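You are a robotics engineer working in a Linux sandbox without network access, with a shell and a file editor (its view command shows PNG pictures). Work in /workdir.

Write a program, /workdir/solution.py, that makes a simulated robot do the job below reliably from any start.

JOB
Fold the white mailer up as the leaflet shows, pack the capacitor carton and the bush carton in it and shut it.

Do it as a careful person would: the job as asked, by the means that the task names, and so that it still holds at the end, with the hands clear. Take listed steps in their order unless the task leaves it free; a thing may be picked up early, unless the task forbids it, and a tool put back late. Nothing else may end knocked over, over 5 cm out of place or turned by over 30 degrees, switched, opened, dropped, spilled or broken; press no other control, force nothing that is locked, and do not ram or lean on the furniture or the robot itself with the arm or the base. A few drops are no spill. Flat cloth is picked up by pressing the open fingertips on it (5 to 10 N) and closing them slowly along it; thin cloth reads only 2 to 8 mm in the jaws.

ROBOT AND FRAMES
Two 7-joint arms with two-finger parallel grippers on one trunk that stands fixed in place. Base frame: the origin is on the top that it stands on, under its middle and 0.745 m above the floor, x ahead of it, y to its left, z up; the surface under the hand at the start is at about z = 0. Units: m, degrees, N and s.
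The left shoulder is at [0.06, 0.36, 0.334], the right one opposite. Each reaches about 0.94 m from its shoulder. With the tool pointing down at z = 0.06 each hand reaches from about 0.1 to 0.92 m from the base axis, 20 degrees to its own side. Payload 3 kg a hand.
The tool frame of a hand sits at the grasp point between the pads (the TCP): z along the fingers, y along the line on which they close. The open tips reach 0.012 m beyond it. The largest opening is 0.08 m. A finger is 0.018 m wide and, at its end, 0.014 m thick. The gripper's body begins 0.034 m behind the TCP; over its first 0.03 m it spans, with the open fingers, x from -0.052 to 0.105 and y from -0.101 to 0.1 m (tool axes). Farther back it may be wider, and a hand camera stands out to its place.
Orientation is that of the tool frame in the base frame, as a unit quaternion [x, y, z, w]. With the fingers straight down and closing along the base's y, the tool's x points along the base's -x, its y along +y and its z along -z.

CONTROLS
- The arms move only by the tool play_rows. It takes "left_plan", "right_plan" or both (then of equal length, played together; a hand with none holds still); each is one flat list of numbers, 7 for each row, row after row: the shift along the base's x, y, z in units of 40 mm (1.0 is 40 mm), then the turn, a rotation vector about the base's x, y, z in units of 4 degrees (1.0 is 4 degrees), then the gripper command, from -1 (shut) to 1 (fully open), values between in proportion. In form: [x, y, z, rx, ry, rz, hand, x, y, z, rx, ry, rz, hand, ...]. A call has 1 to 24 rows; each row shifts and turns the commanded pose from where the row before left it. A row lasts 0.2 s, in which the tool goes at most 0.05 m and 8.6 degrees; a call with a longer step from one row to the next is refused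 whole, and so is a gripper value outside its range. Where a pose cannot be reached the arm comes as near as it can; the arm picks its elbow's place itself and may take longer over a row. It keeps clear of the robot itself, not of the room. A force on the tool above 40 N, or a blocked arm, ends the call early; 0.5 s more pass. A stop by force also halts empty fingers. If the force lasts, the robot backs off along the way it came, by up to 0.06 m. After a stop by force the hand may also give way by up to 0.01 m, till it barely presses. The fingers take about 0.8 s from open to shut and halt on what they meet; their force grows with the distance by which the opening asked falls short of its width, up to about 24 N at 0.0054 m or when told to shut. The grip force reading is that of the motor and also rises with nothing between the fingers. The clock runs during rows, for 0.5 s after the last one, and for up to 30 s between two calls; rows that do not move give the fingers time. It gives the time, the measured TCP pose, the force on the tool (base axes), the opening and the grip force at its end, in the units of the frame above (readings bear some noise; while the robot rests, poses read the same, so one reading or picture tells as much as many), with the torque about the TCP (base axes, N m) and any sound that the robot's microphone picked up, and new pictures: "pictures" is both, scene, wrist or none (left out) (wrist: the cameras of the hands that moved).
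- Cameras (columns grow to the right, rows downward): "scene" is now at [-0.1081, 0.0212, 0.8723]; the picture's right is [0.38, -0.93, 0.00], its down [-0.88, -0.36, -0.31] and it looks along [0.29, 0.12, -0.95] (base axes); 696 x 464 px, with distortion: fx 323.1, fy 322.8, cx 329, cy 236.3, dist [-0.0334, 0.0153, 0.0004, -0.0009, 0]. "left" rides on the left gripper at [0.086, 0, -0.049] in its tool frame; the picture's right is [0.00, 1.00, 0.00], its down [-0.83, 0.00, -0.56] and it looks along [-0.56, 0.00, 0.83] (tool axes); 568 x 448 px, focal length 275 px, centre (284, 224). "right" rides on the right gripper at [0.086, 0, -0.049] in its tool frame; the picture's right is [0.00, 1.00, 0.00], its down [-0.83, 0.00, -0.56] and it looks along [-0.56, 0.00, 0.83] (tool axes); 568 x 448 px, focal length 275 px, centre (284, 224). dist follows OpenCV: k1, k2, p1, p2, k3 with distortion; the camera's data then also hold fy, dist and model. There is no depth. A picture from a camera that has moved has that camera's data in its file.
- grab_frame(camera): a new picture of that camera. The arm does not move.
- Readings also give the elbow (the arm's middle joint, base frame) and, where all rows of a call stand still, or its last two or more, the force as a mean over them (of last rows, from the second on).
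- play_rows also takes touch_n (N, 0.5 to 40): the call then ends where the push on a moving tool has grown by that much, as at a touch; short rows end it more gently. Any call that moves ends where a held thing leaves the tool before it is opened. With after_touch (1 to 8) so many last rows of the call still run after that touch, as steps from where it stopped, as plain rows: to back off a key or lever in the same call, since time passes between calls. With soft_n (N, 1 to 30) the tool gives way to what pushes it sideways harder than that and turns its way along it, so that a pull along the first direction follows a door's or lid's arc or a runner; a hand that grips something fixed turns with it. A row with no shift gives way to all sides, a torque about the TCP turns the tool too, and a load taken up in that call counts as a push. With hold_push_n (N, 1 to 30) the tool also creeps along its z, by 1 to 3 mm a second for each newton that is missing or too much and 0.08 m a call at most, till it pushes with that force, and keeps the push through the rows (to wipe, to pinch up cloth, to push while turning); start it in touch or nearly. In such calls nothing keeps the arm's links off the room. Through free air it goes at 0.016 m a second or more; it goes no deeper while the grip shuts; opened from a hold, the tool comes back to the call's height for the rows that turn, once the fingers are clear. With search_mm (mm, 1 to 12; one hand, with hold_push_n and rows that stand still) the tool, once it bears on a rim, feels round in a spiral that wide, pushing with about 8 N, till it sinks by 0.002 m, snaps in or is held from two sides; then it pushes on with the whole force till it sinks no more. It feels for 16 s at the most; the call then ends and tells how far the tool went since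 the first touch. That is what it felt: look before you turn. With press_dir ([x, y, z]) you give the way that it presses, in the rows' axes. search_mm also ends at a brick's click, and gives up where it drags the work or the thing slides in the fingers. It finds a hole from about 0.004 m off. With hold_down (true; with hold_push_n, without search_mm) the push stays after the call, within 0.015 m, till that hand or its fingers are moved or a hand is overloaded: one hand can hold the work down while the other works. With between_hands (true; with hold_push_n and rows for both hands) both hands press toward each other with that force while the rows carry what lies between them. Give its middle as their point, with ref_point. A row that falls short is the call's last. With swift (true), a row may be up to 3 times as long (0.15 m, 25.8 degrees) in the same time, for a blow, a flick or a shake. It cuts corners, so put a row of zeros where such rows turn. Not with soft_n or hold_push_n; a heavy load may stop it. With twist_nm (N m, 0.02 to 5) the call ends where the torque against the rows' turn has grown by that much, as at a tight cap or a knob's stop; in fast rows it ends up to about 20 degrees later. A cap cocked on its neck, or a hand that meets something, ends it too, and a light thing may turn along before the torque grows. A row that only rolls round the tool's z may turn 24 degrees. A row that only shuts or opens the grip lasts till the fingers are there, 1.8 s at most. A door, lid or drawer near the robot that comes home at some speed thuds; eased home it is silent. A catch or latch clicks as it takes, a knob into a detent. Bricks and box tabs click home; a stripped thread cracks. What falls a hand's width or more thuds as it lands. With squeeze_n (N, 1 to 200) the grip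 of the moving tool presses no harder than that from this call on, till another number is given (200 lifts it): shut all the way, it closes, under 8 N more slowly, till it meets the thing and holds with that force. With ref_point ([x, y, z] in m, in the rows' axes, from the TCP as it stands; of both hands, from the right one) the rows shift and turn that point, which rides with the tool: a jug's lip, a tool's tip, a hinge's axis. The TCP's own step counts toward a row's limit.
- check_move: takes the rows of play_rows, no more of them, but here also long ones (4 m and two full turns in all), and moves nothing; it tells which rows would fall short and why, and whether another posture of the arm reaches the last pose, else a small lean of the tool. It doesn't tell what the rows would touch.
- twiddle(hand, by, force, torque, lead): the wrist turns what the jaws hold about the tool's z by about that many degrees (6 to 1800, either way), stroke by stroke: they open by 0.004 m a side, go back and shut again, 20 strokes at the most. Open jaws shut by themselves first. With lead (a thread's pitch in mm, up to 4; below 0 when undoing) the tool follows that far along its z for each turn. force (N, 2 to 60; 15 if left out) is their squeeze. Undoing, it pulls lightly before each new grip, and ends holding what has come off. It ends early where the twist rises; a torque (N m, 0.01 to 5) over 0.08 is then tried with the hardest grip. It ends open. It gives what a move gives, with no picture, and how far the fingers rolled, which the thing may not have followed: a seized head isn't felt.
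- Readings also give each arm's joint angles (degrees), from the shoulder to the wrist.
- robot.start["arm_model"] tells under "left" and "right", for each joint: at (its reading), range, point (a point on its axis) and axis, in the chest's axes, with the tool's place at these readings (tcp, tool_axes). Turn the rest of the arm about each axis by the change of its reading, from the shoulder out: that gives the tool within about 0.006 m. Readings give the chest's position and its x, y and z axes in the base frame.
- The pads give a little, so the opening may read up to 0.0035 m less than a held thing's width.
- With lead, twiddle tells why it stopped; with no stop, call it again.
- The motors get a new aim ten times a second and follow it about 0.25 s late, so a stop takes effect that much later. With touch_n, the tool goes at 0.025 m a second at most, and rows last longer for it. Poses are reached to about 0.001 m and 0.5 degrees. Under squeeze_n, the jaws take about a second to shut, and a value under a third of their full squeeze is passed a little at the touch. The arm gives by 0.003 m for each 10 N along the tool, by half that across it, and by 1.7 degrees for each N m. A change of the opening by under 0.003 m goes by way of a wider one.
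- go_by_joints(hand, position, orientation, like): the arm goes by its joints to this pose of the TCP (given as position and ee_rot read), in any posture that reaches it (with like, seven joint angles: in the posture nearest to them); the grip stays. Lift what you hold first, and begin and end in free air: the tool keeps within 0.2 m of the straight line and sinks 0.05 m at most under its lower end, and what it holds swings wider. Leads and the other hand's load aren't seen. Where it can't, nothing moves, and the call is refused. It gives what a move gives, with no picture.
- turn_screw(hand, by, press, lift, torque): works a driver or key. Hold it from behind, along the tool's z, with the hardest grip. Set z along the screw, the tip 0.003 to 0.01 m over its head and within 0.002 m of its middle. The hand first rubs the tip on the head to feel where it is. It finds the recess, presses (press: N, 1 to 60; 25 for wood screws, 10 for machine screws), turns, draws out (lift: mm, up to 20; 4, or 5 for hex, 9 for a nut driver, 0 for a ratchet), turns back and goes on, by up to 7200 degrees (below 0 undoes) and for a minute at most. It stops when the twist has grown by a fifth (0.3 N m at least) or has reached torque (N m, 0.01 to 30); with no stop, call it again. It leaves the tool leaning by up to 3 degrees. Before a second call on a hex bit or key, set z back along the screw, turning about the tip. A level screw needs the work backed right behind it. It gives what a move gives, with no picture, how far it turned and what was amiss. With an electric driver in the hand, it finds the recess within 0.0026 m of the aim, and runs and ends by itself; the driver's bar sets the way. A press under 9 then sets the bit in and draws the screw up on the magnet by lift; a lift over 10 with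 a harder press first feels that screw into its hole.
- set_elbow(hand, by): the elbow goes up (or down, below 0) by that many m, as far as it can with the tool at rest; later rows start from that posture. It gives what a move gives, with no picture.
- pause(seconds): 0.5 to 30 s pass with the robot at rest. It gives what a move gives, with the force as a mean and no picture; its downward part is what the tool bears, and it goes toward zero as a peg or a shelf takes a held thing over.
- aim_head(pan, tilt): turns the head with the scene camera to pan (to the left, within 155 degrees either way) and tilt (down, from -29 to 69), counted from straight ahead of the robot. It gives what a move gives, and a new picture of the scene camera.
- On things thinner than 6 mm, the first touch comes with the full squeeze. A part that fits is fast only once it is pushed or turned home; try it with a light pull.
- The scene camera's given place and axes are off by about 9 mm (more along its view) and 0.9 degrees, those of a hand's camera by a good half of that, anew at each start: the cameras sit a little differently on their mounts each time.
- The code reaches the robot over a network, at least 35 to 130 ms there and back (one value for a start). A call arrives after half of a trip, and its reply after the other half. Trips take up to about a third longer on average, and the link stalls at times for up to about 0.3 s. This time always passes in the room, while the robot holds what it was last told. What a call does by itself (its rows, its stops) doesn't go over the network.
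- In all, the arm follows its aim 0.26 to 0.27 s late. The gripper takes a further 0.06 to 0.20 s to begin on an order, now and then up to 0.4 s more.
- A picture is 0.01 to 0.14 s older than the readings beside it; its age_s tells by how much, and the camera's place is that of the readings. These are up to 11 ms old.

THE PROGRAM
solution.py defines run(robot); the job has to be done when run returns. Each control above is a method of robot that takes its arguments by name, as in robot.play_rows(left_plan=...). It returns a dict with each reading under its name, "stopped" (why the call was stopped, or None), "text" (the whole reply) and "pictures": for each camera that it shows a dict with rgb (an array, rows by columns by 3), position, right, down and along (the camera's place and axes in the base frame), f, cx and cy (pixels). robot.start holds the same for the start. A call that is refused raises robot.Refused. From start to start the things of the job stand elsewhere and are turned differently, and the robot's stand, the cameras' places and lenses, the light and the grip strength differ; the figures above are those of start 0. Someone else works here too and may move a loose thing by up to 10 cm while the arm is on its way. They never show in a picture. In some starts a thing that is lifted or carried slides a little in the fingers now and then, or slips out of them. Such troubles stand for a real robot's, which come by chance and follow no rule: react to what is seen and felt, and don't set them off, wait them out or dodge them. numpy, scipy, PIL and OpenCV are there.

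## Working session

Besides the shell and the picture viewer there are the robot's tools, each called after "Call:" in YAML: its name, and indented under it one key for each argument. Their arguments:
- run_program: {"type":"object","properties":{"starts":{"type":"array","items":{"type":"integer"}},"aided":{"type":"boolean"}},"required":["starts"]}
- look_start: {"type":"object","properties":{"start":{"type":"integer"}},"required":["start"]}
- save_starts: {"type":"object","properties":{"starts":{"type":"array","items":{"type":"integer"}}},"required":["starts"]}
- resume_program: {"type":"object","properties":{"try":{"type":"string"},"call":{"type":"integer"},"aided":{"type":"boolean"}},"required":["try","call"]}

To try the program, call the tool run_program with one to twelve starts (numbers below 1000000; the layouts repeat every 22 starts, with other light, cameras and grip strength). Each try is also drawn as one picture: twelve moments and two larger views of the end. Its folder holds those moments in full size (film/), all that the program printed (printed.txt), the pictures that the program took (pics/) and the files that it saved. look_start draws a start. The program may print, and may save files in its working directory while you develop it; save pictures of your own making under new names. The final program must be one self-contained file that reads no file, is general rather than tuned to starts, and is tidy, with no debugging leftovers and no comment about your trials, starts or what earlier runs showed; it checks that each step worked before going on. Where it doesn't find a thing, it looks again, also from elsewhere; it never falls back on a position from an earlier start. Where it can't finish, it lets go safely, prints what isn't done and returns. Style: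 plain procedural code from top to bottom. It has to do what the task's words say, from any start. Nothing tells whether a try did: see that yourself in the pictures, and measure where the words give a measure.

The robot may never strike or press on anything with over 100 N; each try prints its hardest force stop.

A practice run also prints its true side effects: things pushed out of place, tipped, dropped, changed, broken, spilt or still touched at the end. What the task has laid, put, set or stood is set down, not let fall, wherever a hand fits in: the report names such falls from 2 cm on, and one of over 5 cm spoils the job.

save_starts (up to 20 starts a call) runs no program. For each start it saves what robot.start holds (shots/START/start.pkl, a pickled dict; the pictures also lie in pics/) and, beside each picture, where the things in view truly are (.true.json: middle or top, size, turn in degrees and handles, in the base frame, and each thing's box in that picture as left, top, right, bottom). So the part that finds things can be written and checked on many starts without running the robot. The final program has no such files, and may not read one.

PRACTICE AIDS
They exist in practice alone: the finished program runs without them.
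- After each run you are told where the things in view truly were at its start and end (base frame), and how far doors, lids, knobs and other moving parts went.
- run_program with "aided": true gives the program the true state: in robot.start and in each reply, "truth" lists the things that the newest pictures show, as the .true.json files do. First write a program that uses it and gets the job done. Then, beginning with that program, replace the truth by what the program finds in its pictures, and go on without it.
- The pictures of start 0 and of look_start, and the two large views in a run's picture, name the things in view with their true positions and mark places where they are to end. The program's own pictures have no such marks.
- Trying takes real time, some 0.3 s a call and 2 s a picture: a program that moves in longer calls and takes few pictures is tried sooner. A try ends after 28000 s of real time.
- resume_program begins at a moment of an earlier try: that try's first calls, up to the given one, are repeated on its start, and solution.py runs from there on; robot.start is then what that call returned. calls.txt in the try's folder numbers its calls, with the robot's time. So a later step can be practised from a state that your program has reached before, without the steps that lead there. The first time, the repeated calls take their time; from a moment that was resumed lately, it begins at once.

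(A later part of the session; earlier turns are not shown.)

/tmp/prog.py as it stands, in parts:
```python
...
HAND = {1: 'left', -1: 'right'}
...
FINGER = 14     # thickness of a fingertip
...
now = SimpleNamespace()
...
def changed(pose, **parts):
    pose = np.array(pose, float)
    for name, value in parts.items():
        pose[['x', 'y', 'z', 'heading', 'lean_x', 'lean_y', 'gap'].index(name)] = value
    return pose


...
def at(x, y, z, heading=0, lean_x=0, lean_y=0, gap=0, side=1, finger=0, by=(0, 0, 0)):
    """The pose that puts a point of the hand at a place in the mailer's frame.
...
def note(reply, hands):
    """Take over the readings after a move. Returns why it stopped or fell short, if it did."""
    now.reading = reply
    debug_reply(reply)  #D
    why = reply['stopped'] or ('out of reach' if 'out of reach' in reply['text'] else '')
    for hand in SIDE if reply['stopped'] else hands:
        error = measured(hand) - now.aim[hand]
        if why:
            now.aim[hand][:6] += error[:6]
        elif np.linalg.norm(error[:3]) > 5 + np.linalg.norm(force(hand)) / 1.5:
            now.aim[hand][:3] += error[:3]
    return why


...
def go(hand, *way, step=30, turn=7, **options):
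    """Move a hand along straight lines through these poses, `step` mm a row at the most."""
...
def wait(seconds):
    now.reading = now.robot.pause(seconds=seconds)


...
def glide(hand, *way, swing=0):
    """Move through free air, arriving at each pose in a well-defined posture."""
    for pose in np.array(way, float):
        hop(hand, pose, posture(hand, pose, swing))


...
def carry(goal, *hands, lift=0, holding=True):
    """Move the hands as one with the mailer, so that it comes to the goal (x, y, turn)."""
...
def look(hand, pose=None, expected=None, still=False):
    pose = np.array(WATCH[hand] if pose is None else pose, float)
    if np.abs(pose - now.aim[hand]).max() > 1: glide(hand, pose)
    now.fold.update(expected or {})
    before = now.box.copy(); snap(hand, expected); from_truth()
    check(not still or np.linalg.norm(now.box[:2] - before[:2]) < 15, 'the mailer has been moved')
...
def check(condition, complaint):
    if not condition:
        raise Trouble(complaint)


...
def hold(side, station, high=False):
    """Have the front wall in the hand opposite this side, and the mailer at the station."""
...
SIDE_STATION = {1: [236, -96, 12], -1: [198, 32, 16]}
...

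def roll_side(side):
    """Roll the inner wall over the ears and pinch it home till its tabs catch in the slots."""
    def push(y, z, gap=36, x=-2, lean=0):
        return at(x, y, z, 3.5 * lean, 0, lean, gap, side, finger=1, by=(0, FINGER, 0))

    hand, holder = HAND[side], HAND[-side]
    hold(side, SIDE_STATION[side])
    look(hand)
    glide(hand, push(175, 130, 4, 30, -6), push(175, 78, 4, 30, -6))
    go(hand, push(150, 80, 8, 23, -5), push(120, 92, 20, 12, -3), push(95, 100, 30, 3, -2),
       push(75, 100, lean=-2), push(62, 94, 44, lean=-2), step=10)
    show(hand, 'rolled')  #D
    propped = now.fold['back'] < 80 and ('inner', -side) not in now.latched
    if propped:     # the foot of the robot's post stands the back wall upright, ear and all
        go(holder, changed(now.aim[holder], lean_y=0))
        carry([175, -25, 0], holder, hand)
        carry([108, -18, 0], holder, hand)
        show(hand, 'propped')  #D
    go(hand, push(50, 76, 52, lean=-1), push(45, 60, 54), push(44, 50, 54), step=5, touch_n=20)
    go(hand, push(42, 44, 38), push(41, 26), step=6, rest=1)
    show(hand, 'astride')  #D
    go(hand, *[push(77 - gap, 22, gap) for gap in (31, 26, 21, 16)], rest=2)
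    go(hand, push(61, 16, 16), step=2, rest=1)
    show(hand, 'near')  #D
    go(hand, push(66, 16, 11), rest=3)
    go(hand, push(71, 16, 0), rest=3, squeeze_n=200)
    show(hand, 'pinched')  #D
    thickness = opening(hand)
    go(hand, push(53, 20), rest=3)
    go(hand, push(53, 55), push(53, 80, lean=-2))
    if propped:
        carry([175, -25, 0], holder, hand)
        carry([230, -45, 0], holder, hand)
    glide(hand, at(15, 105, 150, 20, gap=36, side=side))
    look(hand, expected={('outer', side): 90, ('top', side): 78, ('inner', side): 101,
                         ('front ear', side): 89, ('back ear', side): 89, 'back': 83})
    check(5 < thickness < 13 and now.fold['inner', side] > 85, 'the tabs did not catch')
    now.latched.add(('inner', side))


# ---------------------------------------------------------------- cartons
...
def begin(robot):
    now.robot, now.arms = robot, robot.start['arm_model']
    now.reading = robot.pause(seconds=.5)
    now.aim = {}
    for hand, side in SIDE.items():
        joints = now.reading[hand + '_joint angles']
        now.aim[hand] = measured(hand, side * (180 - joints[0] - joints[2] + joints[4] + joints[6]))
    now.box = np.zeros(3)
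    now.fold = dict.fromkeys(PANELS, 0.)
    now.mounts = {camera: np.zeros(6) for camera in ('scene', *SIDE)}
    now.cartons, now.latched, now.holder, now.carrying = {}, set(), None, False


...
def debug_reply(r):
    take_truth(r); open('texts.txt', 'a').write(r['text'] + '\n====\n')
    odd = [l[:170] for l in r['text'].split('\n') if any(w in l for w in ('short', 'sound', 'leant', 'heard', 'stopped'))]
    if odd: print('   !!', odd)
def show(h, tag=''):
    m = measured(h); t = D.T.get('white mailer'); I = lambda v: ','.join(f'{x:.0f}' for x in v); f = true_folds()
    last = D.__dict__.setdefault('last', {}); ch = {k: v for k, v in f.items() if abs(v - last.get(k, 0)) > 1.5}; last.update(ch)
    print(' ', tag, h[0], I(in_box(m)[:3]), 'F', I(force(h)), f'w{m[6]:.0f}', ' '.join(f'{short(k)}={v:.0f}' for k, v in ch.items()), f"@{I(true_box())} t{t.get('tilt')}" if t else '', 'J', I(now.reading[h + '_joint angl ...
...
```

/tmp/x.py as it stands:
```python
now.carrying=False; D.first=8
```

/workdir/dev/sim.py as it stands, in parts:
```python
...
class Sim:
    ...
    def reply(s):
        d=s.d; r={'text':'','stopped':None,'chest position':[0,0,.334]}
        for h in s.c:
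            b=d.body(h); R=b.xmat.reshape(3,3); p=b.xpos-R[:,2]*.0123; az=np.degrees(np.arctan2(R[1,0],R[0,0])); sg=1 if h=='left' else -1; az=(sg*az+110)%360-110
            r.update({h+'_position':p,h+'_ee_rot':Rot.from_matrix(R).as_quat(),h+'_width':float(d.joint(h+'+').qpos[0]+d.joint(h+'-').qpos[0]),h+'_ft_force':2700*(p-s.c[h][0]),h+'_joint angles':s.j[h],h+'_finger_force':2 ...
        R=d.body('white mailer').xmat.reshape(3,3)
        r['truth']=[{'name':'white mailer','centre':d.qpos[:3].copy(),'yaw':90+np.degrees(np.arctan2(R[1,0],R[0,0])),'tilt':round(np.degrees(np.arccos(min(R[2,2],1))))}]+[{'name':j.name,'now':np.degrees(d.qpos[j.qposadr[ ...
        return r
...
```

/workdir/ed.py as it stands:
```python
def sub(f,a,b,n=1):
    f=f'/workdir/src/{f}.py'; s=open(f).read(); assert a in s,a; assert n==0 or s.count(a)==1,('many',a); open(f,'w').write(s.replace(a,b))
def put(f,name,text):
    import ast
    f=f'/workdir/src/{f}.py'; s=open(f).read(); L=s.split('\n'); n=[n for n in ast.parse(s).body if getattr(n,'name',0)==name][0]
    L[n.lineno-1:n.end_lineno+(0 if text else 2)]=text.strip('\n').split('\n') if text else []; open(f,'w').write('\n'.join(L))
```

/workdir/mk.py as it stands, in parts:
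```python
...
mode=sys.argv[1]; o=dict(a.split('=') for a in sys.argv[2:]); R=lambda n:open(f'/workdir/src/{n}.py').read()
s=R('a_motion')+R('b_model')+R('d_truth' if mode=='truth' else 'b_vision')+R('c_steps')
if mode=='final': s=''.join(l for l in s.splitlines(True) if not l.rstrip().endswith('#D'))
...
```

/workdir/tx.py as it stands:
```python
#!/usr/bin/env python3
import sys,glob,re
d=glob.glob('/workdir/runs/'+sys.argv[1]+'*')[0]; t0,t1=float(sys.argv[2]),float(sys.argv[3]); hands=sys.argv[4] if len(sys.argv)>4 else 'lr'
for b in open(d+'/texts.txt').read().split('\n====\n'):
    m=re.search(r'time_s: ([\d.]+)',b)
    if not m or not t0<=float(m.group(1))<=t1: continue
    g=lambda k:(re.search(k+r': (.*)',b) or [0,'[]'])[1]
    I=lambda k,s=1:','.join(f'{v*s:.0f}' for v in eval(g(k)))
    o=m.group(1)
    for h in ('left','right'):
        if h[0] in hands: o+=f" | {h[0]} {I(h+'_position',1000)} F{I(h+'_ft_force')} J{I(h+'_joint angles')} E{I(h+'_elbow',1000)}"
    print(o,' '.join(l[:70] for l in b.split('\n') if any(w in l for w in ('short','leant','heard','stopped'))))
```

View /workdir/runs/119_start14/film.png

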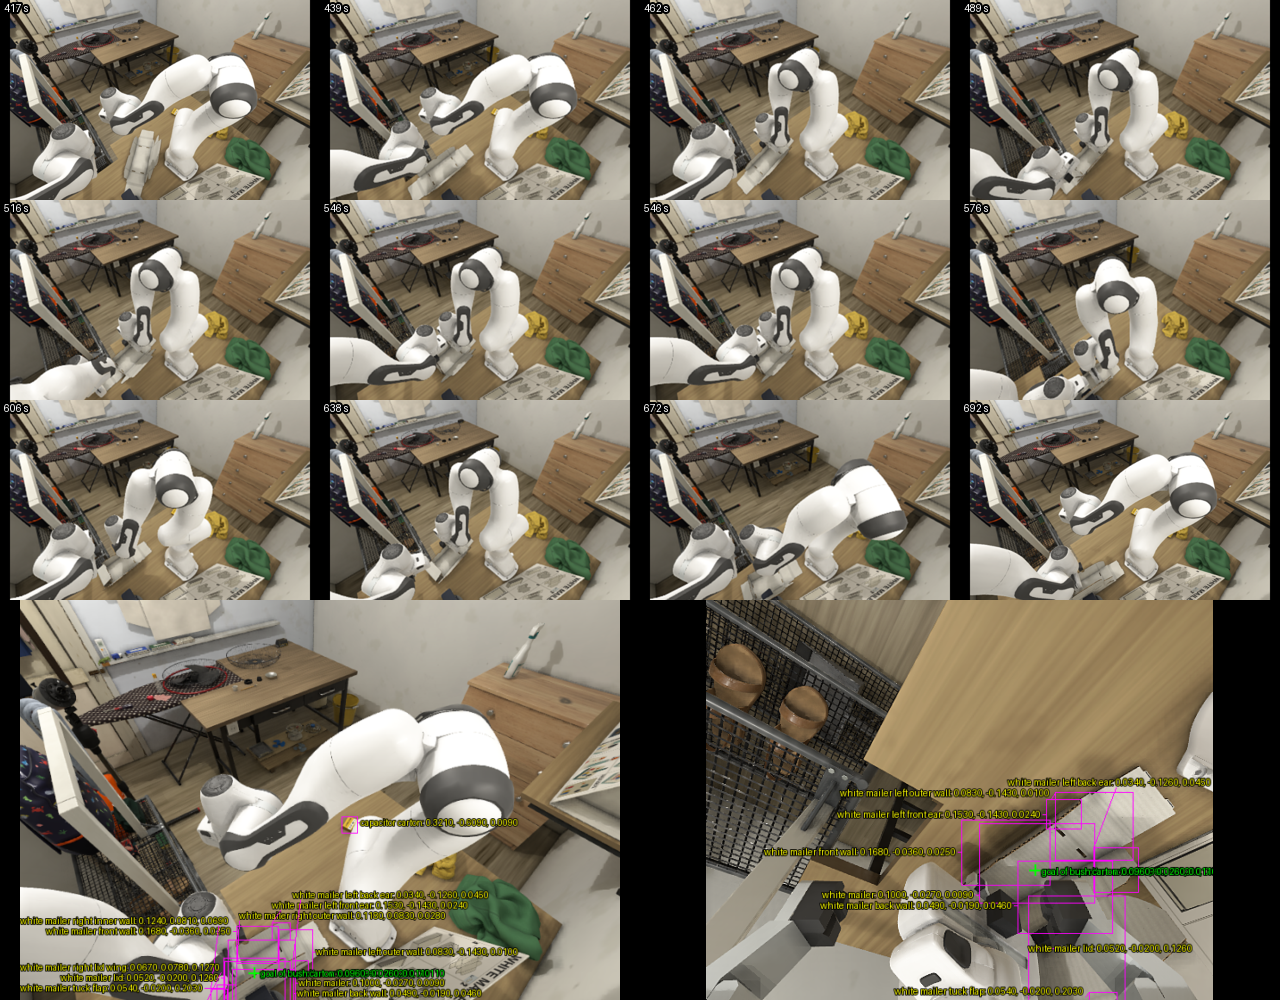

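```bash
cd /workdir && for r in 089 102; do echo == $r; grep -n -i -B14 -A6 "click" runs/${r}_start0/printed.txt | cut -c1-220; done; ls runs/089_start0 runs/102_start0 | head -30; grep -n "def .*latch\|def .*pinch\|def roll" -A22 dev/*.py | cut -c1-200 | head -90
```

```text
== 089
1-side l [ 0.2 86.  19.1] e [0.2 1.  1.1] F [-0.1 -0.2  0.3] w9 F=87 B=82 |- fe=71 be=62 @[225.  11.   2.] 12 tilt 0 J [  60   12    0  170   -3   -2 -105]
2:   !! ['heard: click, click']
3-45 l [  0.   21.2 138.6] e [ 0.  -0.1  1.9] F [0.4 1.3 2.6] w11 F=86 B=82 |- fe=70 be=62 o=20 @[232. -26.  72.] 12 tilt 37 J [ 74  15  -6 129  -6  80 -97]
4-80 l [  0.3 -76.5 176.9] e [ 0.3 -0.   1.4] F [2.  2.4 7. ] w19 F=86 B=82 |- fe=72 be=64 o=24 w=-1 @[ 250. -108.   97.] 12 tilt 51 J [ 41  62  45  73 -26 139 -73]
5-down l [ 0.1 84.8 19.6] e [ 0.1 -0.2  1.6] F [1.7 0.4 6. ] w9 F=86 B=82 |- fe=78 be=73 o=34 @[225.  10.   2.] 12 tilt 0 J [ -4  22  45 161 -80  16 -49]
6-took l [53.7 63.8 25. ] e [-0.1 -0.2 -0.5] F [-0.1  0.2  3.4] w3 F=86 B=82 |- fe=78 be=72 o=32 @[225.   9.   2.] 12 tilt 0 J [ 24  16  19 164 -29  -1  -8]
7-90 r [   1.9 -118.5  113.7] e [ 1.1 -0.1  0.4] F [ 0.2 -1.   0.6] w32 F=86 B=82 |- fe=88 be=88 o=83 t=11 i=5 @[224.  10.   2.] 12 tilt 0 J [  42  -13   14  171    7   22 -143]
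8-a r [ -0.6 -94.7  94.4] e [ 1.4 -0.7  0.4] F [0.  0.1 2.8] w36 F=86 |- fe=90 be=90 o=90 t=26 i=13 @[224.  10.   2.] 12 tilt 0 J [  42   -6   16  168    5   17 -140]
9-b r [ -1.7 -74.5  60.8] e [ 0.3 -0.5  0.8] F [ 0.9 -0.9  3.1] w36 F=86 B=82 |- fe=90 be=90 o=90 t=80 i=14 @[224.  10.   2.] 12 tilt 0 J [  42    5   16  165   -7   10 -128]
10-d r [ -2.2 -72.5  23.8] e [-0.2  0.5 -0.2] F [-0.5  1.5  0.2] w36 F=86 B=83 |- fe=90 be=90 o=90 t=85 i=61 @[224.   9.   2.] 12 tilt 0 J [  49   14    5  163  -19    4 -119]
11-   !! ['stopped in row 6 (right hand): the held thing left the tool; the commanded pose is now the measured one']
12-near r [ -2.7 -83.5  22.5] e [0. 0. 0.] F [ 0.3 -0.1  1.5] w16 F=86 B=83 |- fe=90 be=90 o=90 t=72 i=107 @[224.  10.   2.] 12 tilt 0
13:   !! ['heard: click, click']
14-down r [ -1.7 -82.5  16.7] e [0.3 0.5 0.7] F [ 0.1 -0.3  1.5] w16 F=86 B=83 |- fe=89 be=89 o=90 t=80 i=99 @[224.  10.   2.] 12 tilt 0
15-11 r [ -2.1 -83.8  16.6] e [-0.1  1.7  0.6] F [1.  1.7 3.7] w11 F=86 B=83 |- fe=89 be=89 o=90 t=80 i=99 @[224.  10.   2.] 12 tilt 0
16-pinch r [ -2.  -84.3  16.6] e [0.  0.7 0.6] F [-0.6 -0.5  3.7] w9 F=86 B=83 |- fe=90 be=90 o=90 t=81 i=99 @[224.  10.   2.] 12 tilt 0
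17-end r [ -1.7 -84.   79.6] e [ 0.3  1.  -0.4] F [-0.1  0.4  0.2] w36 F=86 |- fe=89 be=89 o=90 t=81 i=98 @[224.   9.   2.] 12 tilt 0
== 102
36-again l [-44.4 139.3 112.4] e [ 1.6 -0.7  0.4] F [ 0.2  0.  -0.1] w0 F=86 B=91 w=41 @[235. -63.   3.] 0 tilt 1 J [ 103   -8  -52  162   36   43 -158]
37-   MOVED bush carton [0.24, -0.09, 0.013] [0.238, -0.094, 0.012]
38-120 l [-30.1  98.2 103. ] e [ 1.6 -0.8 -1.2] F [ 0.3  3.1 -0.1] w59 F=84 w=142 @[234. -65.   2.] 2 tilt 0 J [ 105    4  -51  154   54   48 -176]
39-160 l [-51.6  84.4  99.7] e [ 0.4 -1.9 -0.6] F [-0.7  1.3  0.6] w80 F=84 lid=-5 w=172 @[234. -64.   2.] 1 tilt 0 J [ 106    4  -48  155   60   46 -179]
40-rest l [-14.3 139.4 107.8] e [-1.6 -0.4 -0.8] F [ 0.  -0.7 -0.2] w80 F=84 w=99 @[235. -63.   2.] 0 tilt 0 J [ 105   -6  -54  160   28   39 -153]
41-   MOVED bush carton [0.238, -0.092, 0.012] [0.258, -0.021, 0.012]
42-left r [  49.8 -170.4  115.3] e [-0.2 -0.4  0.3] F [-0.2  0.6 -0.1] w80 w=99 w=22 @[255.   8.   2.] 0 tilt 0 J [ 39 -14   0 172   0  22 -91]
43-over r [-68.9   0.6 163.7] e [2.  0.6 4.2] F [-1.1 -1.4  8.5] w80 B=86 lid=-1 w=99 w=22 @[255.   8.   2.] 0 tilt 0 J [ 80  -5 -17 149  28  50 -48]
44-fwd r [ -9.1   0.8 154.9] e [2.6 0.8 3.2] F [ 2.   0.3 11.9] w80 F=84 B=86 lid=17 tuck=14 w=99 w=22 @[255.   8.   2.] 0 tilt 0 J [ 75   2 -20 143  27  53 -54]
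45-   MOVED bush carton [0.258, -0.021, 0.012] [0.251, -0.021, 0.03]
46-35 r [-10.5   0.8 139.4] e [2.7 0.8 1.6] F [2.3 0.3 5.7] w80 F=84 lid=50 tuck=9 w=99 w=11 @[251.   8.  19.] 0 tilt 20 J [ 73   8 -20 139  34  61 -61]
47-   MOVED bush carton [0.251, -0.021, 0.03] [0.252, -0.02, 0.013]
48-off r [-80.2  -0.9 175.9] e [-1.5 -0.9 -0.7] F [ 0.4  0.4 -0.6] w80 B=86 lid=16 w=99 w=22 @[249.   9.   3.] 1 tilt 2 J [ 78 -14  -6 158  -3  35 -16]
49-   MOVED bush carton [0.252, -0.02, 0.013] [0.156, -0.028, 0.012]
50:   !! ['heard: click, click']
51-108 r [-64.3   1.2 123.2] e [0.7 1.2 1.8] F [-0.7  0.3  0.8] w80 F=84 B=85 lid=59 tuck=2 w=99 w=8 @[178.   7.   2.] 2 tilt 0 J [ 76   2 -12 150  30  44 -51]
52-rest r [-52.7   0.4 207.1] e [ 0.9  0.4 -0.2] F [-0.1  0.4 -0.2] w80 F=84 lid=34 tuck=2 w=99 w=8 @[178.   7.   2.] 2 tilt 0 J [ 77 -16  -9 155  -4  42 -18]
53-   hop refused it found no way there; nothing moved
54-   !! ["right hand out of reach, approached as far as the arm can: row 5 (row 5: the arm would meet the robot's body; short by 0.026 m and 0.0 degrees)"]
55-ABORT at [ 84.3   4.2 205.  -88.2  -0.    0.2  80. ] r [-93.7   0.4 205. ] e [26.3  0.4  0. ] F [-0.9 -0.1  0. ] w80 B=85 lid=34 tuck=2 w=99 w=8 @[178.   7.   2.] 2 tilt 0 J [ 84 -21   2 160   1  42  -6]
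runs/089_start0:
calls.txt
film
film.png
pics
printed.txt
solution.py
texts.txt

runs/102_start0:
calls.txt
film
film.png
pics
printed.txt
solution.py
texts.txt
dev/last_experiment.py:345:def roll(s,g=36):
dev/last_experiment.py-346-    H,h=HW(s)
dev/last_experiment.py-347-    P=lambda y,z,gap=g,ly=0:M(s,np.interp(y,[80,170],[-12,30]),y,z,0,0,ly,gap,by=(0,gap/2+14,0))
dev/last_experiment.py-348-    A=lambda a,off=0:P(88+122*cosd(a)+off,122*sind(a)-9)
dev/last_experiment.py-349-    go(h,P(180,92),P(202,80),A(32,12),*[A(a) for a in range(40,91,10)],step=15); show(h,90)
dev/last_experiment.py-350-    go(h,P(75,105),P(60,92),step=8,rest=1); show(h,'a'); draw('a',((0,8),(35,35)))
dev/last_experiment.py-351-    go(h,P(48,76),P(42,60),step=8,rest=1); show(h,'b',True); draw('b',((0,8),(35,35)))
dev/last_experiment.py-352-    go(h,P(41,40),step=6,rest=1); show(h,'c')
dev/last_experiment.py-353-    go(h,P(41,20),step=6,rest=1); show(h,'d'); draw('d',((0,8),(35,35)))
dev/last_experiment.py-354-    go(h,*[P(91-k-14,20,k) for k in range(g,0,-5)],P(70.5,20,0),rest=3); show(h,'pinch'); draw('pinch',((0,8),(35,35)))
dev/last_experiment.py-355-def bear(s,way=None):
dev/last_experiment.py-356-    H,h=HW(s); P=lambda x,y,z,az,lx,ly,gap:M(s,x,y,z,az,lx,ly,gap,by=(0,-gap/2,0))
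dev/last_experiment.py-357-    way=way or [(-45,121,27,45,14,14,80),(-27,108,27,25,14,12,60),(-21,88,27,5,12,12,36),(-23,66,27,-5,10,14,24)]
dev/last_experiment.py-358-    glide(h,P(-50,150,75,60,10,10,80),P(-82,146,27,60,12,20,80),P(-82,120,27,60,12,20,80),swing=-10); show(h,'behind',True)
dev/last_experiment.py-359-    go(h,P(-66,121,27,60,12,20,80),*[P(*w) for w in way],step=10,rest=1); show(h,'be',True); draw('be')
dev/last_experiment.py-360-    go(h,P(-21,90,27,0,10,10,50),P(-15,125,27,5,10,0,80),P(0,130,80,0,0,0,80)); show(h,'rest')
dev/last_experiment.py:361:def roll(s,g=36):
dev/last_experiment.py-362-    H,h=HW(s)
dev/last_experiment.py-363-    P=lambda y,z,gap=g,ly=0:M(s,np.interp(y,[80,170],[-8,30]),y,z,0,0,ly,gap,by=(0,gap/2+14,0))
dev/last_experiment.py-364-    A=lambda a,off=0:P(88+122*cosd(a)+off,122*sind(a)-9)
dev/last_experiment.py-365-    go(h,P(180,92),P(202,80),A(32,12),*[A(a) for a in range(40,91,10)],step=15); show(h,90)
dev/last_experiment.py-366-    go(h,P(75,105),P(60,92),P(48,76),P(42,60),P(41,40),P(41,26),step=8,rest=1); show(h,'d',True)
dev/last_experiment.py-367-def prop(s,goal=(172,-12,14),pitch=22,F=85):
dev/last_experiment.py-368-    H,h=HW(s); b0=S['box'].copy()
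dev/last_experiment.py-369-    T=lambda q,k:turned(q,(-52.5,0,0),[0,-1,0],pitch*k)
dev/last_experiment.py-370-    S['W']=W=lambda k,g=36,z=26:T(M(s,-8,np.interp(g,[0,36],[84.5,73]),z,-6*k,12*k,4*k,g),k)
dev/last_experiment.py-371-    S['G']=G=lambda k,F=F:T(fgrip(s,a=87+(F-87)*k),k); way={H:[],h:[]}
dev/last_experiment.py-372-    for k in np.linspace(0,1,16): S['box']=b0+(goal-b0)*k; way[H].append(G(k*k)); way[h].append(W(k*k))
dev/last_experiment.py-373-    play(way,1); show(H,'prop',True); show(h,'prop',True)
dev/last_experiment.py:374:def pinch(s):
dev/last_experiment.py-375-    H,h=HW(s); go(h,*[S['W'](1,g) for g in (26,21,16,11,0)],rest=3); show(h,'pinch')
dev/last_experiment.py:376:def pinch(s,z=18):
dev/last_experiment.py-377-    H,h=HW(s); W=S['W']; go(h,*[W(1,g,24) for g in (26,21,16)],rest=2); show(h,'near'); go(h,W(1,16,z),step=2,rest=1); show(h,'down'); go(h,W(1,11,z),rest=3); show(h,'11'); 
dev/last_experiment.py-378-def duo(fs,goal,n=16):
dev/last_experiment.py-379-    b0=S['box'].copy(); way={h:[] for h in fs}
dev/last_experiment.py-380-    for k in np.linspace(0,1,n+1)[1:]:
dev/last_experiment.py-381-        S['box']=b0+(np.array(goal)-b0)*k
dev/last_experiment.py-382-        for h in fs: way[h].append(fs[h]())
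dev/last_experiment.py-383-    play(way,1)
dev/last_experiment.py:384:def latch(s,x=-2):
dev/last_experiment.py-385-    H,h=HW(s); P=lambda y,z,gap=36:M(s,x,y,z,0,0,0,gap,by=(0,gap/2+14,0))
dev/last_experiment.py-386-    go(h,P(48,76),P(42,60),step=8,rest=1); show(h,'b',True)
dev/last_experiment.py-387-    go(h,P(41,40),P(41,24),step=8,rest=1); show(h,'d',True)
dev/last_experiment.py-388-    go(h,*[P(77-k,22,k) for k in (31,26,21,16)],rest=2); show(h,'near'); go(h,P(61,16,16),step=2,rest=1); show(h,'down')
dev/last_experiment.py-389-    go(h,P(66,16,11),rest=3); show(h,'11'); go(h,P(71,16,0),rest=3); show(h,'pinch')
dev/last_experiment.py-390-    go(h,P(53,20,36),rest=3); go(h,P(53,80,36)); show(h,'end')
dev/last_experiment.py:391:def roll(s,g=36):
dev/last_experiment.py-392-    H,h=HW(s)
dev/last_experiment.py-393-    P=lambda y,z,gap=g,ly=0:M(s,np.interp(y,[80,170],[-2,30]),y,z,0,0,ly,gap,by=(0,gap/2+14,0))
dev/last_experiment.py-394-    A=lambda a,off=0:P(88+122*cosd(a)+off,122*sind(a)-9)
dev/last_experiment.py-395-    go(h,P(180,92),P(202,80),A(32,12),*[A(a) for a in range(40,91,10)],step=15); show(h,90,True)
dev/last_experiment.py-396-    go(h,P(75,105),P(62,94),step=8); show(h,'a',True)
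dev/last_experiment.py:397:def roll(s):
dev/last_experiment.py-398-    H,h=HW(s)
dev/last_experiment.py-399-    def P(y,z):
dev/last_experiment.py-400-        k=np.interp(y,[80,170],[0,1]); gap=36*(1-k); return M(s,-2+32*k,y,z,0,0,-6*k,gap,by=(0,gap/2+14,0))
dev/last_experiment.py-401-    A=lambda a,off=0:P(88+122*cosd(a)+off,122*sind(a)-9)
dev/last_experiment.py-402-    go(h,P(180,98),P(202,84),A(32,12),*[A(a) for a in range(40,91,10)],step=15); show(h,90,True)
dev/last_experiment.py-403-    go(h,P(75,105),P(62,94),step=8); show(h,'a',True)
dev/last_experiment.py-404-def strip(s,T=9,L=121.5):
dev/last_experiment.py-405-    H,h=HW(s); U=lambda q,t=T:turned(q,(-52.5,0,0),[0,-1,0],t)
dev/last_experiment.py-406-    def G(t): q=fgrip(s); q[:3]=U(fgrip(s,a=87-t),t)[:3]; return q
dev/last_experiment.py-407-    def P(a,off=0,dz=0,gap=80):
dev/last_experiment.py-408-        r=L-a/20; q=M(s,27,88+r*cosd(a)+off,1.5+r*sind(a),0,0,0,gap); q[:3]=U(q)[:3]; q[:3]-=axes(q)@(0,-s*gap/2,-10+dz); return q
dev/last_experiment.py-409-    go(H,G(T/2),G(T),rest=1); show(H,'raised',True)
dev/last_experiment.py-410-    go(h,P(0,12,60),P(0,12),step=20); show(h,'by',True)
dev/last_experiment.py-411-    go(h,P(0,3),P(0),step=2,rest=1); show(h,'on')
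dev/last_experiment.py-412-    go(h,*[P(a) for a in (3,6,10,15,20)],rest=1); show(h,20)
dev/last_experiment.py-413-    go(h,*[P(a) for a in (25,30,35,40,45)],rest=1); show(h,45)
dev/last_experiment.py-414-    go(h,*[P(a,dz=(45-a)/5,gap=g) for a,g in ((52,80),(60,70),(68,55),(76,40),(86,36))],step=12,rest=1); show(h,86,True)
dev/last_experiment.py-415-    go(h,*[P(a,gap=36) for a in (70,55,40)],P(38,5,4,36),P(38,10,35,36),step=20); show(h,'rest'); go(H,G(0))
dev/last_experiment.py-416-def strip(s,T=9,L=121.5):
dev/last_experiment.py-417-    H,h=HW(s); U=lambda q,t=T:turned(q,(-52.5,0,0),[0,-1,0],t)
dev/last_experiment.py-418-    def G(t): q=fgrip(s); q[:3]=U(fgrip(s,a=87-t),t)[:3]; return q
dev/last_experiment.py-419-    def P(a,off=0,dz=0,gap=0):
--
dev/last_experiment.py:680:def roll(s):
dev/last_experiment.py-681-    H,h=HW(s)
dev/last_experiment.py-682-    def P(y,z):
dev/last_experiment.py-683-        k=np.interp(y,[80,170],[0,1]); gap=36*(1-k); return M(s,-2+32*k,y,z,0,0,-6*k,gap,by=(0,gap/2+14,0))
dev/last_experiment.py-684-    A=lambda a,off=0:P(88+116*cosd(a)+off,116*sind(a)-10)
dev/last_experiment.py-685-    go(h,P(175,106),P(198,92),A(36,14),rest=2); go(h,*[A(a) for a in range(40,91,10)],step=15); show(h,90,True)
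dev/last_experiment.py-686-    go(h,P(75,102),P(62,94),step=8); show(h,'a',True)
dev/last_experiment.py-687-def fear(s):
dev/last_experiment.py-688-    H,h=HW(s); P=IF(s)
dev/last_experiment.py-689-    glide(h,P(72,124,80,15,-4),P(72,124,30,15,-4),swing=0); go(h,P(50,126,27,10,-2),P(28,112,27),P(18,88,27),P(22,68,27),P(33,63,27),step=10,rest=1); show(h,'fe',True)
dev/last_experiment.py-690-    go(h,P(18,72,27),P(18,100,27),P(18,125,50),P(18,130,80)); show(h,'rest')
dev/last_experiment.py-691-def bear(s,way=None):
dev/last_experiment.py-692-    H,h=HW(s); P=lambda x,y,z,az,lx,ly,gap:M(s,x,y,z,az,lx,ly,gap,by=(0,-gap/2,0))
dev/last_experiment.py-693-    way=way or [(-45,121,27,45,14,14,80),(-27,108,27,25,14,12,60),(-21,88,27,5,12,12,36),(-23,66,29,-5,10,14,20),(-31,62,38,-5,12,14,8)]
```

```bash
cd /workdir && ./tx.py 119_start14 570 592 r | cut -c1-100; grep -n "583.1\|578.2\|586.1" runs/119_start14/calls.txt; awk '/time_s: 583.1/,/====/' runs/119_start14/texts.txt | cut -c1-150 | head -30;  awk '/time_s: 586.1/,/====/' runs/119_start14/texts.txt | grep -i "left_.*\(force\|torque\|pos\|width\)"; awk '/time_s: 581.7/,/====/' runs/119_start14/texts.txt | grep -i "left_.*\(force\|torque\|pos\|width\)"; awk '/time_s: 587.7/,/====/' runs/119_start14/texts.txt | grep -i "left_.*\(force\|torque\|pos\|width\)"; grep -n "near\|down\|pinch\|^11" runs/08[3-8]_start0/printed.txt | cut -c1-190 | tail -22
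```

```text
570.1 | r 231,-88,36 F1,-4,10 J17,15,28,165,-32,5,-14 E192,-274,621 
572.1 | r 163,-81,36 F3,2,4 J33,13,23,169,-32,1,-2 E163,-254,623 
575.6 | r 162,-81,36 F0,0,14 J33,13,24,169,-32,1,-2 E163,-254,623 
578.2 | r 162,-82,36 F1,-4,18 J33,13,23,169,-32,1,-2 E163,-254,623 
580.5 | r 162,-81,36 F0,2,1 J33,13,23,169,-32,1,-2 E163,-254,623 stopped in row 6 (left hand): the h
581.7 | r 162,-81,36 F-1,2,-0 J33,13,23,169,-32,1,-2 E163,-254,623 
583.1 | r 162,-81,36 F0,2,1 J33,13,23,169,-32,1,-2 E163,-254,623 
584.7 | r 162,-81,36 F0,0,-0 J33,13,23,169,-32,1,-2 E163,-254,623 stopped in row 4 (left hand): the 
586.1 | r 162,-81,36 F0,-0,0 J33,13,24,169,-32,1,-2 E163,-254,623 
587.7 | r 162,-81,36 F1,-0,-1 J33,13,23,169,-32,1,-2 E163,-254,623 
589.1 | r 162,-81,36 F0,0,-1 J33,13,23,169,-32,1,-2 E163,-254,623 
591.0 | r 162,-81,36 F0,0,-0 J33,13,23,169,-32,1,-2 E163,-254,623 
350:350 578.2 s play_rows
353:353 583.1 s play_rows
355:355 586.1 s play_rows
time_s: 583.1
left_position: [0.1053, 0.0655, 0.0313]
left_ee_rot: [1.0, 0.0, -0.002, -0.001]
left_ft_force: [-1.1, -4.2, 22.9]
left_wrist_torque: [0.24, 0.22, 0.16]
left_width: 0.0164
left_finger_force: 2.2
left_joint angles: [47.5, 15.1, 16.9, 164.0, -67.8, 4.5, -48.4]
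left_elbow: [0.1484, 0.2262, 0.6163]
right_position: [0.1621, -0.081, 0.0362]
right_ee_rot: [-0.705, 0.707, 0.036, -0.024]
right_ft_force: [0.2, 1.5, 0.9]
right_wrist_torque: [-0.02, -0.01, -0.06]
right_width: 0.0024
right_finger_force: 39.3
right_joint angles: [33.0, 12.9, 23.4, 169.2, -32.2, 0.9, -1.6]
right_elbow: [0.1628, -0.2536, 0.6231]
left joints allow a turn about the tool's z of: [30.0, -100.0]
chest position: [0.0, 0.0002, 0.334]
chest axes: [[1.0, 0.0, 0.0001], [0.0, 1.0, 0.0001], [-0.0001, -0.0001, 1.0]]
head pan, tilt: [-39.4, 49.1]
====
left_position: [0.1051, 0.068, 0.0306]
left_ft_force: [-0.7, 0.5, 18.0]
left_mean force: [-1.38, 0.24, 17.66]
left_wrist_torque: [0.15, 0.18, 0.04]
left_width: 0.0111
left_finger_force: 3.2
left_position: [0.1055, 0.066, 0.0341]
left_ft_force: [0.4, -2.1, 1.8]
left_mean force: [-0.11, -1.69, 1.68]
left_wrist_torque: [-0.03, -0.01, 0.0]
left_width: 0.016
left_finger_force: 0.7
left_position: [0.1054, 0.0683, 0.0302]
left_ft_force: [0.6, 5.6, 14.6]
left_mean force: [0.47, 3.09, 12.45]
left_wrist_torque: [0.09, -0.05, -0.1]
left_width: 0.0086
left_finger_force: 38.5
runs/084_start0/printed.txt:6:118 l [-0.6 95.2 94.8] e [1.4 1.2 0.8] F [-1.2  2.7  0.5] w36 F=87 lid=1 |+ fe=90 be=92 o=90 t=29 i=11 |- o=1 t=1 @[119. -14.   2.] 0 tilt 0 J [122 -18 -58 174 
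runs/084_start0/printed.txt:12:near l [-0.7 83.5 25.8] e [1.3 0.5 1.8] F [-0.2 -0.6 -0.1] w18 F=87 B=84 |+ fe=89 be=89 o=89 t=81 i=87 |- o=1 t=1 @[109. -13.   1.] 0 tilt 0
runs/084_start0/printed.txt:14:11 l [-0.5 86.2 26.1] e [0. 0. 0.] F [-1.3  2.5  3.4] w14 F=87 B=84 |+ fe=89 be=89 o=90 t=76 i=103 |- o=1 t=1 @[109. -14.   2.] 0 tilt 0
runs/084_start0/printed.txt:15:down l [-2.3 85.5 17.8] e [-0.3 -0.  -0.2] F [-1.2  0.2  0.1] w12 F=87 B=84 |+ fe=90 be=89 o=90 t=77 i=102 |- o=1 t=1 @[109. -14.   2.] 0 tilt 0
runs/084_start0/printed.txt:16:pinch l [-2.4 85.6 17.5] e [-0.4  1.1 -0.5] F [-1.1  3.2  0.2] w9 F=87 B=84 |+ fe=90 be=90 o=90 t=78 i=102 |- o=1 t=1 @[109. -15.   2.] 0 tilt 0
runs/085_start0/printed.txt:20:near r [ -1.5 -83.5  22.2] e [ 0.5 -0.5  0.2] F [-0.2  0.2 -0.3] w16 F=87 B=82 |+ fe=89 be=89 o=90 t=78 i=101 |- fe=71 be=62 o=4 t=14 i=-1 @[226.   9.   2.] 12
runs/085_start0/printed.txt:21:down r [ -1.8 -83.8  15.4] e [ 0.2 -0.8 -0.6] F [-0.1  0.7 -0.9] w16 F=87 B=82 |+ fe=89 be=89 o=90 t=78 i=101 |- fe=71 be=62 o=4 t=14 i=-1 @[226.   9.   2.] 12
runs/085_start0/printed.txt:22:11 r [ -2.3 -85.9  16.5] e [-0.3 -0.4  0.5] F [-0.2 -0.2  0.4] w11 F=87 B=82 |+ fe=89 be=89 o=90 t=78 i=101 |- fe=71 be=62 o=4 t=14 i=-1 @[226.   9.   2.] 12 t
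runs/085_start0/printed.txt:23:pinch r [ -2.6 -84.9  16.5] e [-0.6  0.1  0.5] F [-0. -0.  0.] w0 F=87 B=82 |+ fe=89 be=89 o=90 t=78 i=101 |- fe=71 be=62 o=4 t=14 i=-1 @[226.   9.   2.] 12 ti
runs/086_start0/printed.txt:12:near r [ -2.8 -83.2  22.5] e [-0.8 -0.2  0.5] F [0.2 0.1 0. ] w16 F=87 B=82 |+ fe=89 be=89 o=90 t=78 i=101 |- fe=71 be=62 o=1 t=1 w=-1 @[224.   9.   2.] 12 til
runs/086_start0/printed.txt:13:down r [ -3.  -82.9  16. ] e [-1.   0.1  0. ] F [-1.1  0.2 -0.9] w16 F=87 B=82 |+ fe=89 be=89 o=90 t=78 i=101 |- fe=70 be=62 o=1 t=1 i=1 @[224.   9.   2.] 12 t
runs/086_start0/printed.txt:14:11 r [ -1.8 -85.4  16.2] e [0.2 0.1 0.2] F [-0.8 -0.1  0.2] w11 F=87 B=82 |+ fe=89 be=89 o=90 t=78 i=101 |- fe=70 be=62 o=1 t=1 i=1 @[225.   9.   2.] 12 tilt 0
runs/086_start0/printed.txt:15:pinch r [ -2.1 -85.5  16.2] e [-0.1 -0.5  0.2] F [-1.4 -0.5  0.4] w0 F=87 B=82 |+ fe=89 be=89 o=90 t=78 i=101 |- fe=78 be=62 o=1 t=1 i=1 @[225.   9.   2.] 13 t
runs/088_start0/printed.txt:5:down l [54.7 61.7 20.3] e [ 1.5 -2.3  5.8] F [-1.4 -5.6 18.1] w3 F=87 B=81 |- fe=70 be=62 o=17 @[229.   2.  16.] 13 tilt 9 J [ 25  16  19 161 -30   6  -5]
runs/088_start0/printed.txt:10:near r [ -0.7 -82.8  22.8] e [1.3 0.2 0.8] F [ 0.1  0.2 -0.3] w16 F=87 B=82 |- fe=70 be=62 o=12 t=4 i=-1 w=-1 @[227.   6.   7.] 13 tilt 4
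runs/088_start0/printed.txt:11:down r [ -1.8 -83.3  17.2] e [ 0.2 -0.3  1.2] F [1.2 0.2 0.2] w16 F=87 B=82 |- fe=70 be=60 o=12 t=4 i=-1 w=-1 @[227.   6.   7.] 12 tilt 3
runs/088_start0/printed.txt:12:11 r [ -2.5 -85.5  17.2] e [-0.5 -0.   1.2] F [ 0.2 -0.  -0. ] w11 F=87 B=82 |- fe=70 be=59 o=12 t=4 i=-1 w=-1 @[227.   7.   6.] 12 tilt 3
runs/088_start0/printed.txt:13:pinch r [ -2.5 -85.5  17.2] e [-0.5 -0.5  1.2] F [-0.2  0.1 -0.3] w0 F=87 B=82 |- fe=70 be=59 o=12 t=4 i=-1 w=-1 @[227.   7.   6.] 12 tilt 3
```

```bash
cd /workdir && grep -h -i "heard" runs/*/texts.txt | sort | uniq -c | head; python3 - <<'EOF'
from ed import *
put('c_steps','roll_side','''def roll_side(side):
    """Roll the inner wall over the ears and pinch it home till its tabs catch in the slots."""
    def push(y, z, gap=36, x=-2, lean=0):
        return at(x, y, z, 3.5 * lean, 0, lean, gap, side, finger=1, by=(0, FINGER, 0))

    hand, holder = HAND[side], HAND[-side]
    hold(side, SIDE_STATION[side])
    look(hand)
    glide(hand, push(175, 130, 4, 30, -6), push(175, 78, 4, 30, -6))
    go(hand, push(150, 78, 8, 23, -5), push(120, 78, 20, 12, -3), push(98, 73, 30, 3, -2), step=10)
    show(hand, 'up')  #D
    # Pushed this low, the wall breaks at the crease under its narrow top as well.
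    go(hand, push(84, 71, lean=-2), step=4)
    show(hand, 'low')  #D
    go(hand, push(78, 70, lean=-2), step=4)  #D
    show(hand, 'low')  #D
    go(hand, push(72, 69, lean=-2), step=4)
    show(hand, 'rolled')  #D
    propped = now.fold['back'] < 80 and ('inner', -side) not in now.latched
    if propped:     # the foot of the robot's post stands the back wall upright, ear and all
        go(holder, changed(now.aim[holder], lean_y=0))
        carry([175, -25, 0], holder, hand)
        carry([108, -18, 0], holder, hand)
        show(hand, 'propped')  #D
    go(hand, push(60, 66, 48, lean=-1), push(50, 58, 54), push(46, 50, 54), step=5, touch_n=20)
    show(hand, 'down')  #D
    go(hand, push(43, 44, 38), push(41, 26), step=6, rest=1)
    show(hand, 'astride')  #D
    now.clicks = 0
    go(hand, *[push(77 - gap, 22, gap) for gap in (31, 26, 21, 16)], rest=2)
    for z in (16, 14, 13):
        show(hand, 'closed')  #D
        go(hand, push(61, z, 16), step=2, rest=3)
        show(hand, 'near')  #D
        go(hand, push(66, z, 11), rest=3)
        show(hand, '11')  #D
        go(hand, push(71, z, 0), rest=3, squeeze_n=200)
        show(hand, 'pinched')  #D
        if now.clicks:
            break
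        wait(15)
        go(hand, push(61, 20, 16), rest=3)
    go(hand, push(53, 20), rest=3)
    go(hand, push(53, 55), push(53, 80, lean=-2))
    if propped:
        carry([175, -25, 0], holder, hand)
        carry([230, -45, 0], holder, hand)
    glide(hand, at(15, 105, 150, 20, gap=36, side=side))
    look(hand, expected={('outer', side): 90, ('top', side): 78, ('inner', side): 101,
                         ('front ear', side): 89, ('back ear', side): 89, 'back': 83})
    check(now.fold['outer', side] > 80, 'the tabs did not catch')
    now.latched.add(('inner', side))
''')
sub('a_motion',"""    debug_reply(reply)  #D
""","""    now.clicks += reply['text'].count('click')
    debug_reply(reply)  #D
""")
sub('c_steps',"now.cartons, now.latched, now.holder, now.carrying = {}, set(), None, False","now.cartons, now.latched, now.holder, now.carrying, now.clicks = {}, set(), None, False, 0")
EOF
./mk.py truth out=/tmp/prog.py; python3 /tmp/k.py 10 14; grep -n "555\.3\|503\.4" runs/119_start14/calls.txt; cat mk.py
```

```text
      3 heard: click, click
10 rolling the left wall in
   roll_side 433 carry([108, -18, 0], holder, hand) | Lj4=0 [69, -6, 13, 174, 5, 12]
11 folding the right ears
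   hold 43 glide(hand, grip(50, 130) + np.r_[spin | Ldev=-18 [4, 14, 46, 155, -14, 14]
   hold 48 carry(station, hand) | Lpole=14 [28, 13, 16, 171, -23, -6]
12 raising the right wall
13 rolling the right wall in
305:305 503.4 s go_by_joints
336:336 555.3 s go_by_joints
#!/usr/bin/env python3
"""mk.py truth|debug|final [stop=N] [limit=N] [from=RUN:STEP]"""
import sys,re,glob,pickle
mode=sys.argv[1]; o=dict(a.split('=') for a in sys.argv[2:]); R=lambda n:open(f'/workdir/src/{n}.py').read()
s=R('a_motion')+R('b_model')+R('d_truth' if mode=='truth' else 'b_vision')+R('c_steps')
if mode=='final': s=''.join(l for l in s.splitlines(True) if not l.rstrip().endswith('#D'))
else:
    s+=R('e_debug')+f"D.stop={o.get('stop',99)}; D.limit={o.get('limit',1)}; D.save={o.get('save',1)}\n"
    if 'from' in o:
        r,n=o['from'].split(':'); d=glob.glob(f'/workdir/runs/{r}*')[0]; b=open(f'{d}/s{int(n):02d}.pkl','rb').read(); t=pickle.loads(b)[1]
        s+=f"D.first={n}; D.state={b!r}\n"
        print(d,[l.strip() for l in open(d+'/calls.txt') if re.match(r'\d+ [\d.]+ s',l) and abs(float(l.split()[1])-t)<.7])
    if 'extra' in o: s+=open(o['extra']).read()
open(o.get('out','/workdir/solution.py'),'w').write(s)
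```

```bash
cd /workdir && echo "now.carrying=False; now.clicks=0; D.first=8" > /tmp/x.py; ./mk.py truth limit=2 from=116_start14:9 extra=/tmp/x.py
```

```text
/workdir/runs/116_start14 ['249 417.1 s go_by_joints', '250 417.2 s grab_frame']
```

Call:
resume_program:
  try: "116_start14"
  call: 250
  aided: true

```text
start 14: the program ran to its end; ended at 682 s after 168 calls; force stops 1, the hardest at 57 N; side effects: spares mailer front is still touched; spares mailer back is still touched; spares mailer right side is still touched; spares mailer right roll is still touched; spares mailer right inner is still touched; picture: runs/120_start14/film.png
truly, at the start (base frame, m): white mailer middle [0.283, -0.33, 0.002], turned 83.0 degrees; capacitor carton middle [0.321, -0.609, 0.009], turned -71.0 degrees; white mailer inside top [0.279, -0.329, 0.003], turned 83.0 degrees; bush carton middle [0.257, -0.694, 0.009], turned -164.0 degrees; yellow t-shirt middle [0.039, -0.758, 0.032], its own corners (two of the hem, then the upper outer ends) [[0.06, -0.815, 0.001], [0.013, -0.765, 0.001], [0.049, -0.652, 0.004], [0.075, -0.73, 0.001]], the middle of its top edge [0.072, -0.743, 0.059], 18% lying open; white mailer right front ear middle [0.376, -0.233, 0.002], turned to -0.0 degrees (shut 90.0, open 0.0); green shorts middle [-0.251, -0.714, 0.031], its own corners (two of the hem, then the upper outer ends) [[-0.288, -0.683, 0.001], [-0.325, -0.78, 0.002], [-0.134, -0.78, 0.002], [-0.209, -0.661, 0.002]], the middle of its top edge [-0.15, -0.628, 0.001], 22% lying open; white mailer right inner wall middle [0.306, -0.148, 0.002], turned to 0.0 degrees (shut 90.0, open 0.0); white mailer right wall top middle [0.302, -0.18, 0.002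], turned to 0.0 degrees (shut 90.0, open 0.0); white mailer left inner wall middle [0.259, -0.511, 0.002], turned to 0.0 degrees (shut 90.0, open 0.0); white mailer right outer wall middle [0.298, -0.213, 0.002], turned to -0.0 degrees (shut 90.0, open 0.0); white mailer left wall top middle [0.263, -0.479, 0.002], turned to 0.0 degrees (shut 90.0, open 0.0); white mailer left back ear middle [0.189, -0.427, 0.002], turned to 0.0 degrees (shut 90.0, open 0.0); white mailer front wall middle [0.364, -0.34, 0.002], turned to 0.0 degrees (shut 90.0, open 0.0)
truly, at the end (base frame, m): white mailer middle [0.107, -0.016, 0.002], turned 90.0 degrees; white mailer inside top [0.103, -0.016, 0.004], turned 90.0 degrees; bush carton middle [0.257, -0.694, 0.009], turned -164.0 degrees; white mailer right inner wall middle [0.107, 0.052, 0.056], turned to 112.1 degrees (shut 90.0, open 0.0); white mailer right wall top middle [0.107, 0.079, 0.064], turned to 5.9 degrees (shut 90.0, open 0.0); white mailer right outer wall middle [0.107, 0.076, 0.031], turned to 84.0 degrees (shut 90.0, open 0.0); white mailer left front ear middle [0.162, -0.123, 0.032], turned to -1.0 degrees (shut 90.0, open 0.0); white mailer right back ear middle [0.075, 0.07, 0.031], turned to 88.6 degrees (shut 90.0, open 0.0); white mailer right front ear middle [0.139, 0.07, 0.031], turned to 88.6 degrees (shut 90.0, open 0.0); white mailer front wall middle [0.162, -0.015, 0.032], turned to 86.0 degrees (shut 90.0, open 0.0); white mailer right lid wing middle [0.048, 0.084, 0.112], turned to 3.3 degrees (shut 90.0, open 0.0); white mailer left outer wall middle [0.107, -0.134, 0.004], turned to 0.3 degrees (shut 90.0, open 0.0); white mailer back wall middle [0.052, -0.015, 0.032], turned to 85.9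 degrees (shut 90.0, open 0.0); white mailer left wall top middle [0.107, -0.167, 0.004], turned to 0.3 degrees (shut 90.0, open 0.0); white mailer lid middle [0.047, -0.015, 0.112], turned to 0.1 degrees (shut 90.0, open 0.0); white mailer left back ear middle [0.053, -0.123, 0.032], turned to -0.0 degrees (shut 90.0, open 0.0)
truly, parts that move: white mailer right front ear turns from 90 (shut) to 0 (open) degrees: -0 at the start, -0 to 158 on the way, 88.6 at the end; white mailer right inner wall turns from 90 (shut) to 0 (open) degrees: 0 at the start, 0 to 128.6 on the way, 112.1 at the end; white mailer right wall top turns from 90 (shut) to 0 (open) degrees: 0 at the start, -2.3 to 12.3 on the way, 5.9 at the end; white mailer left inner wall turns from 90 (shut) to 0 (open) degrees: 0 at the start, 0 to 0.4 on the way, 0.3 at the end; white mailer right outer wall turns from 90 (shut) to 0 (open) degrees: -0 at the start, -0 to 89.8 on the way, 84 at the end; white mailer left wall top turns from 90 (shut) to 0 (open) degrees: 0 at the start, -0.5 to 0.3 on the way, 0.3 at the end; white mailer left back ear turns from 90 (shut) to 0 (open) degrees: 0 at the start, 0 to 0 on the way, -0 at the end; white mailer front wall turns from 90 (shut) to 0 (open) degrees: 0 at the start, 0 to 86.1 on the way, 86 at the end
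While rolling the left wall in: out of reach
While drawing back the left hand: out of reach
While drawing back the right hand: out of reach
While drawing back the left hand: out of reach
While drawing back the right hand: out of reach
While rolling the left wall in: stopped in row 4 (left hand): the force on the tool passed its limit at 57 N (the readings are from after the stop); the command
```

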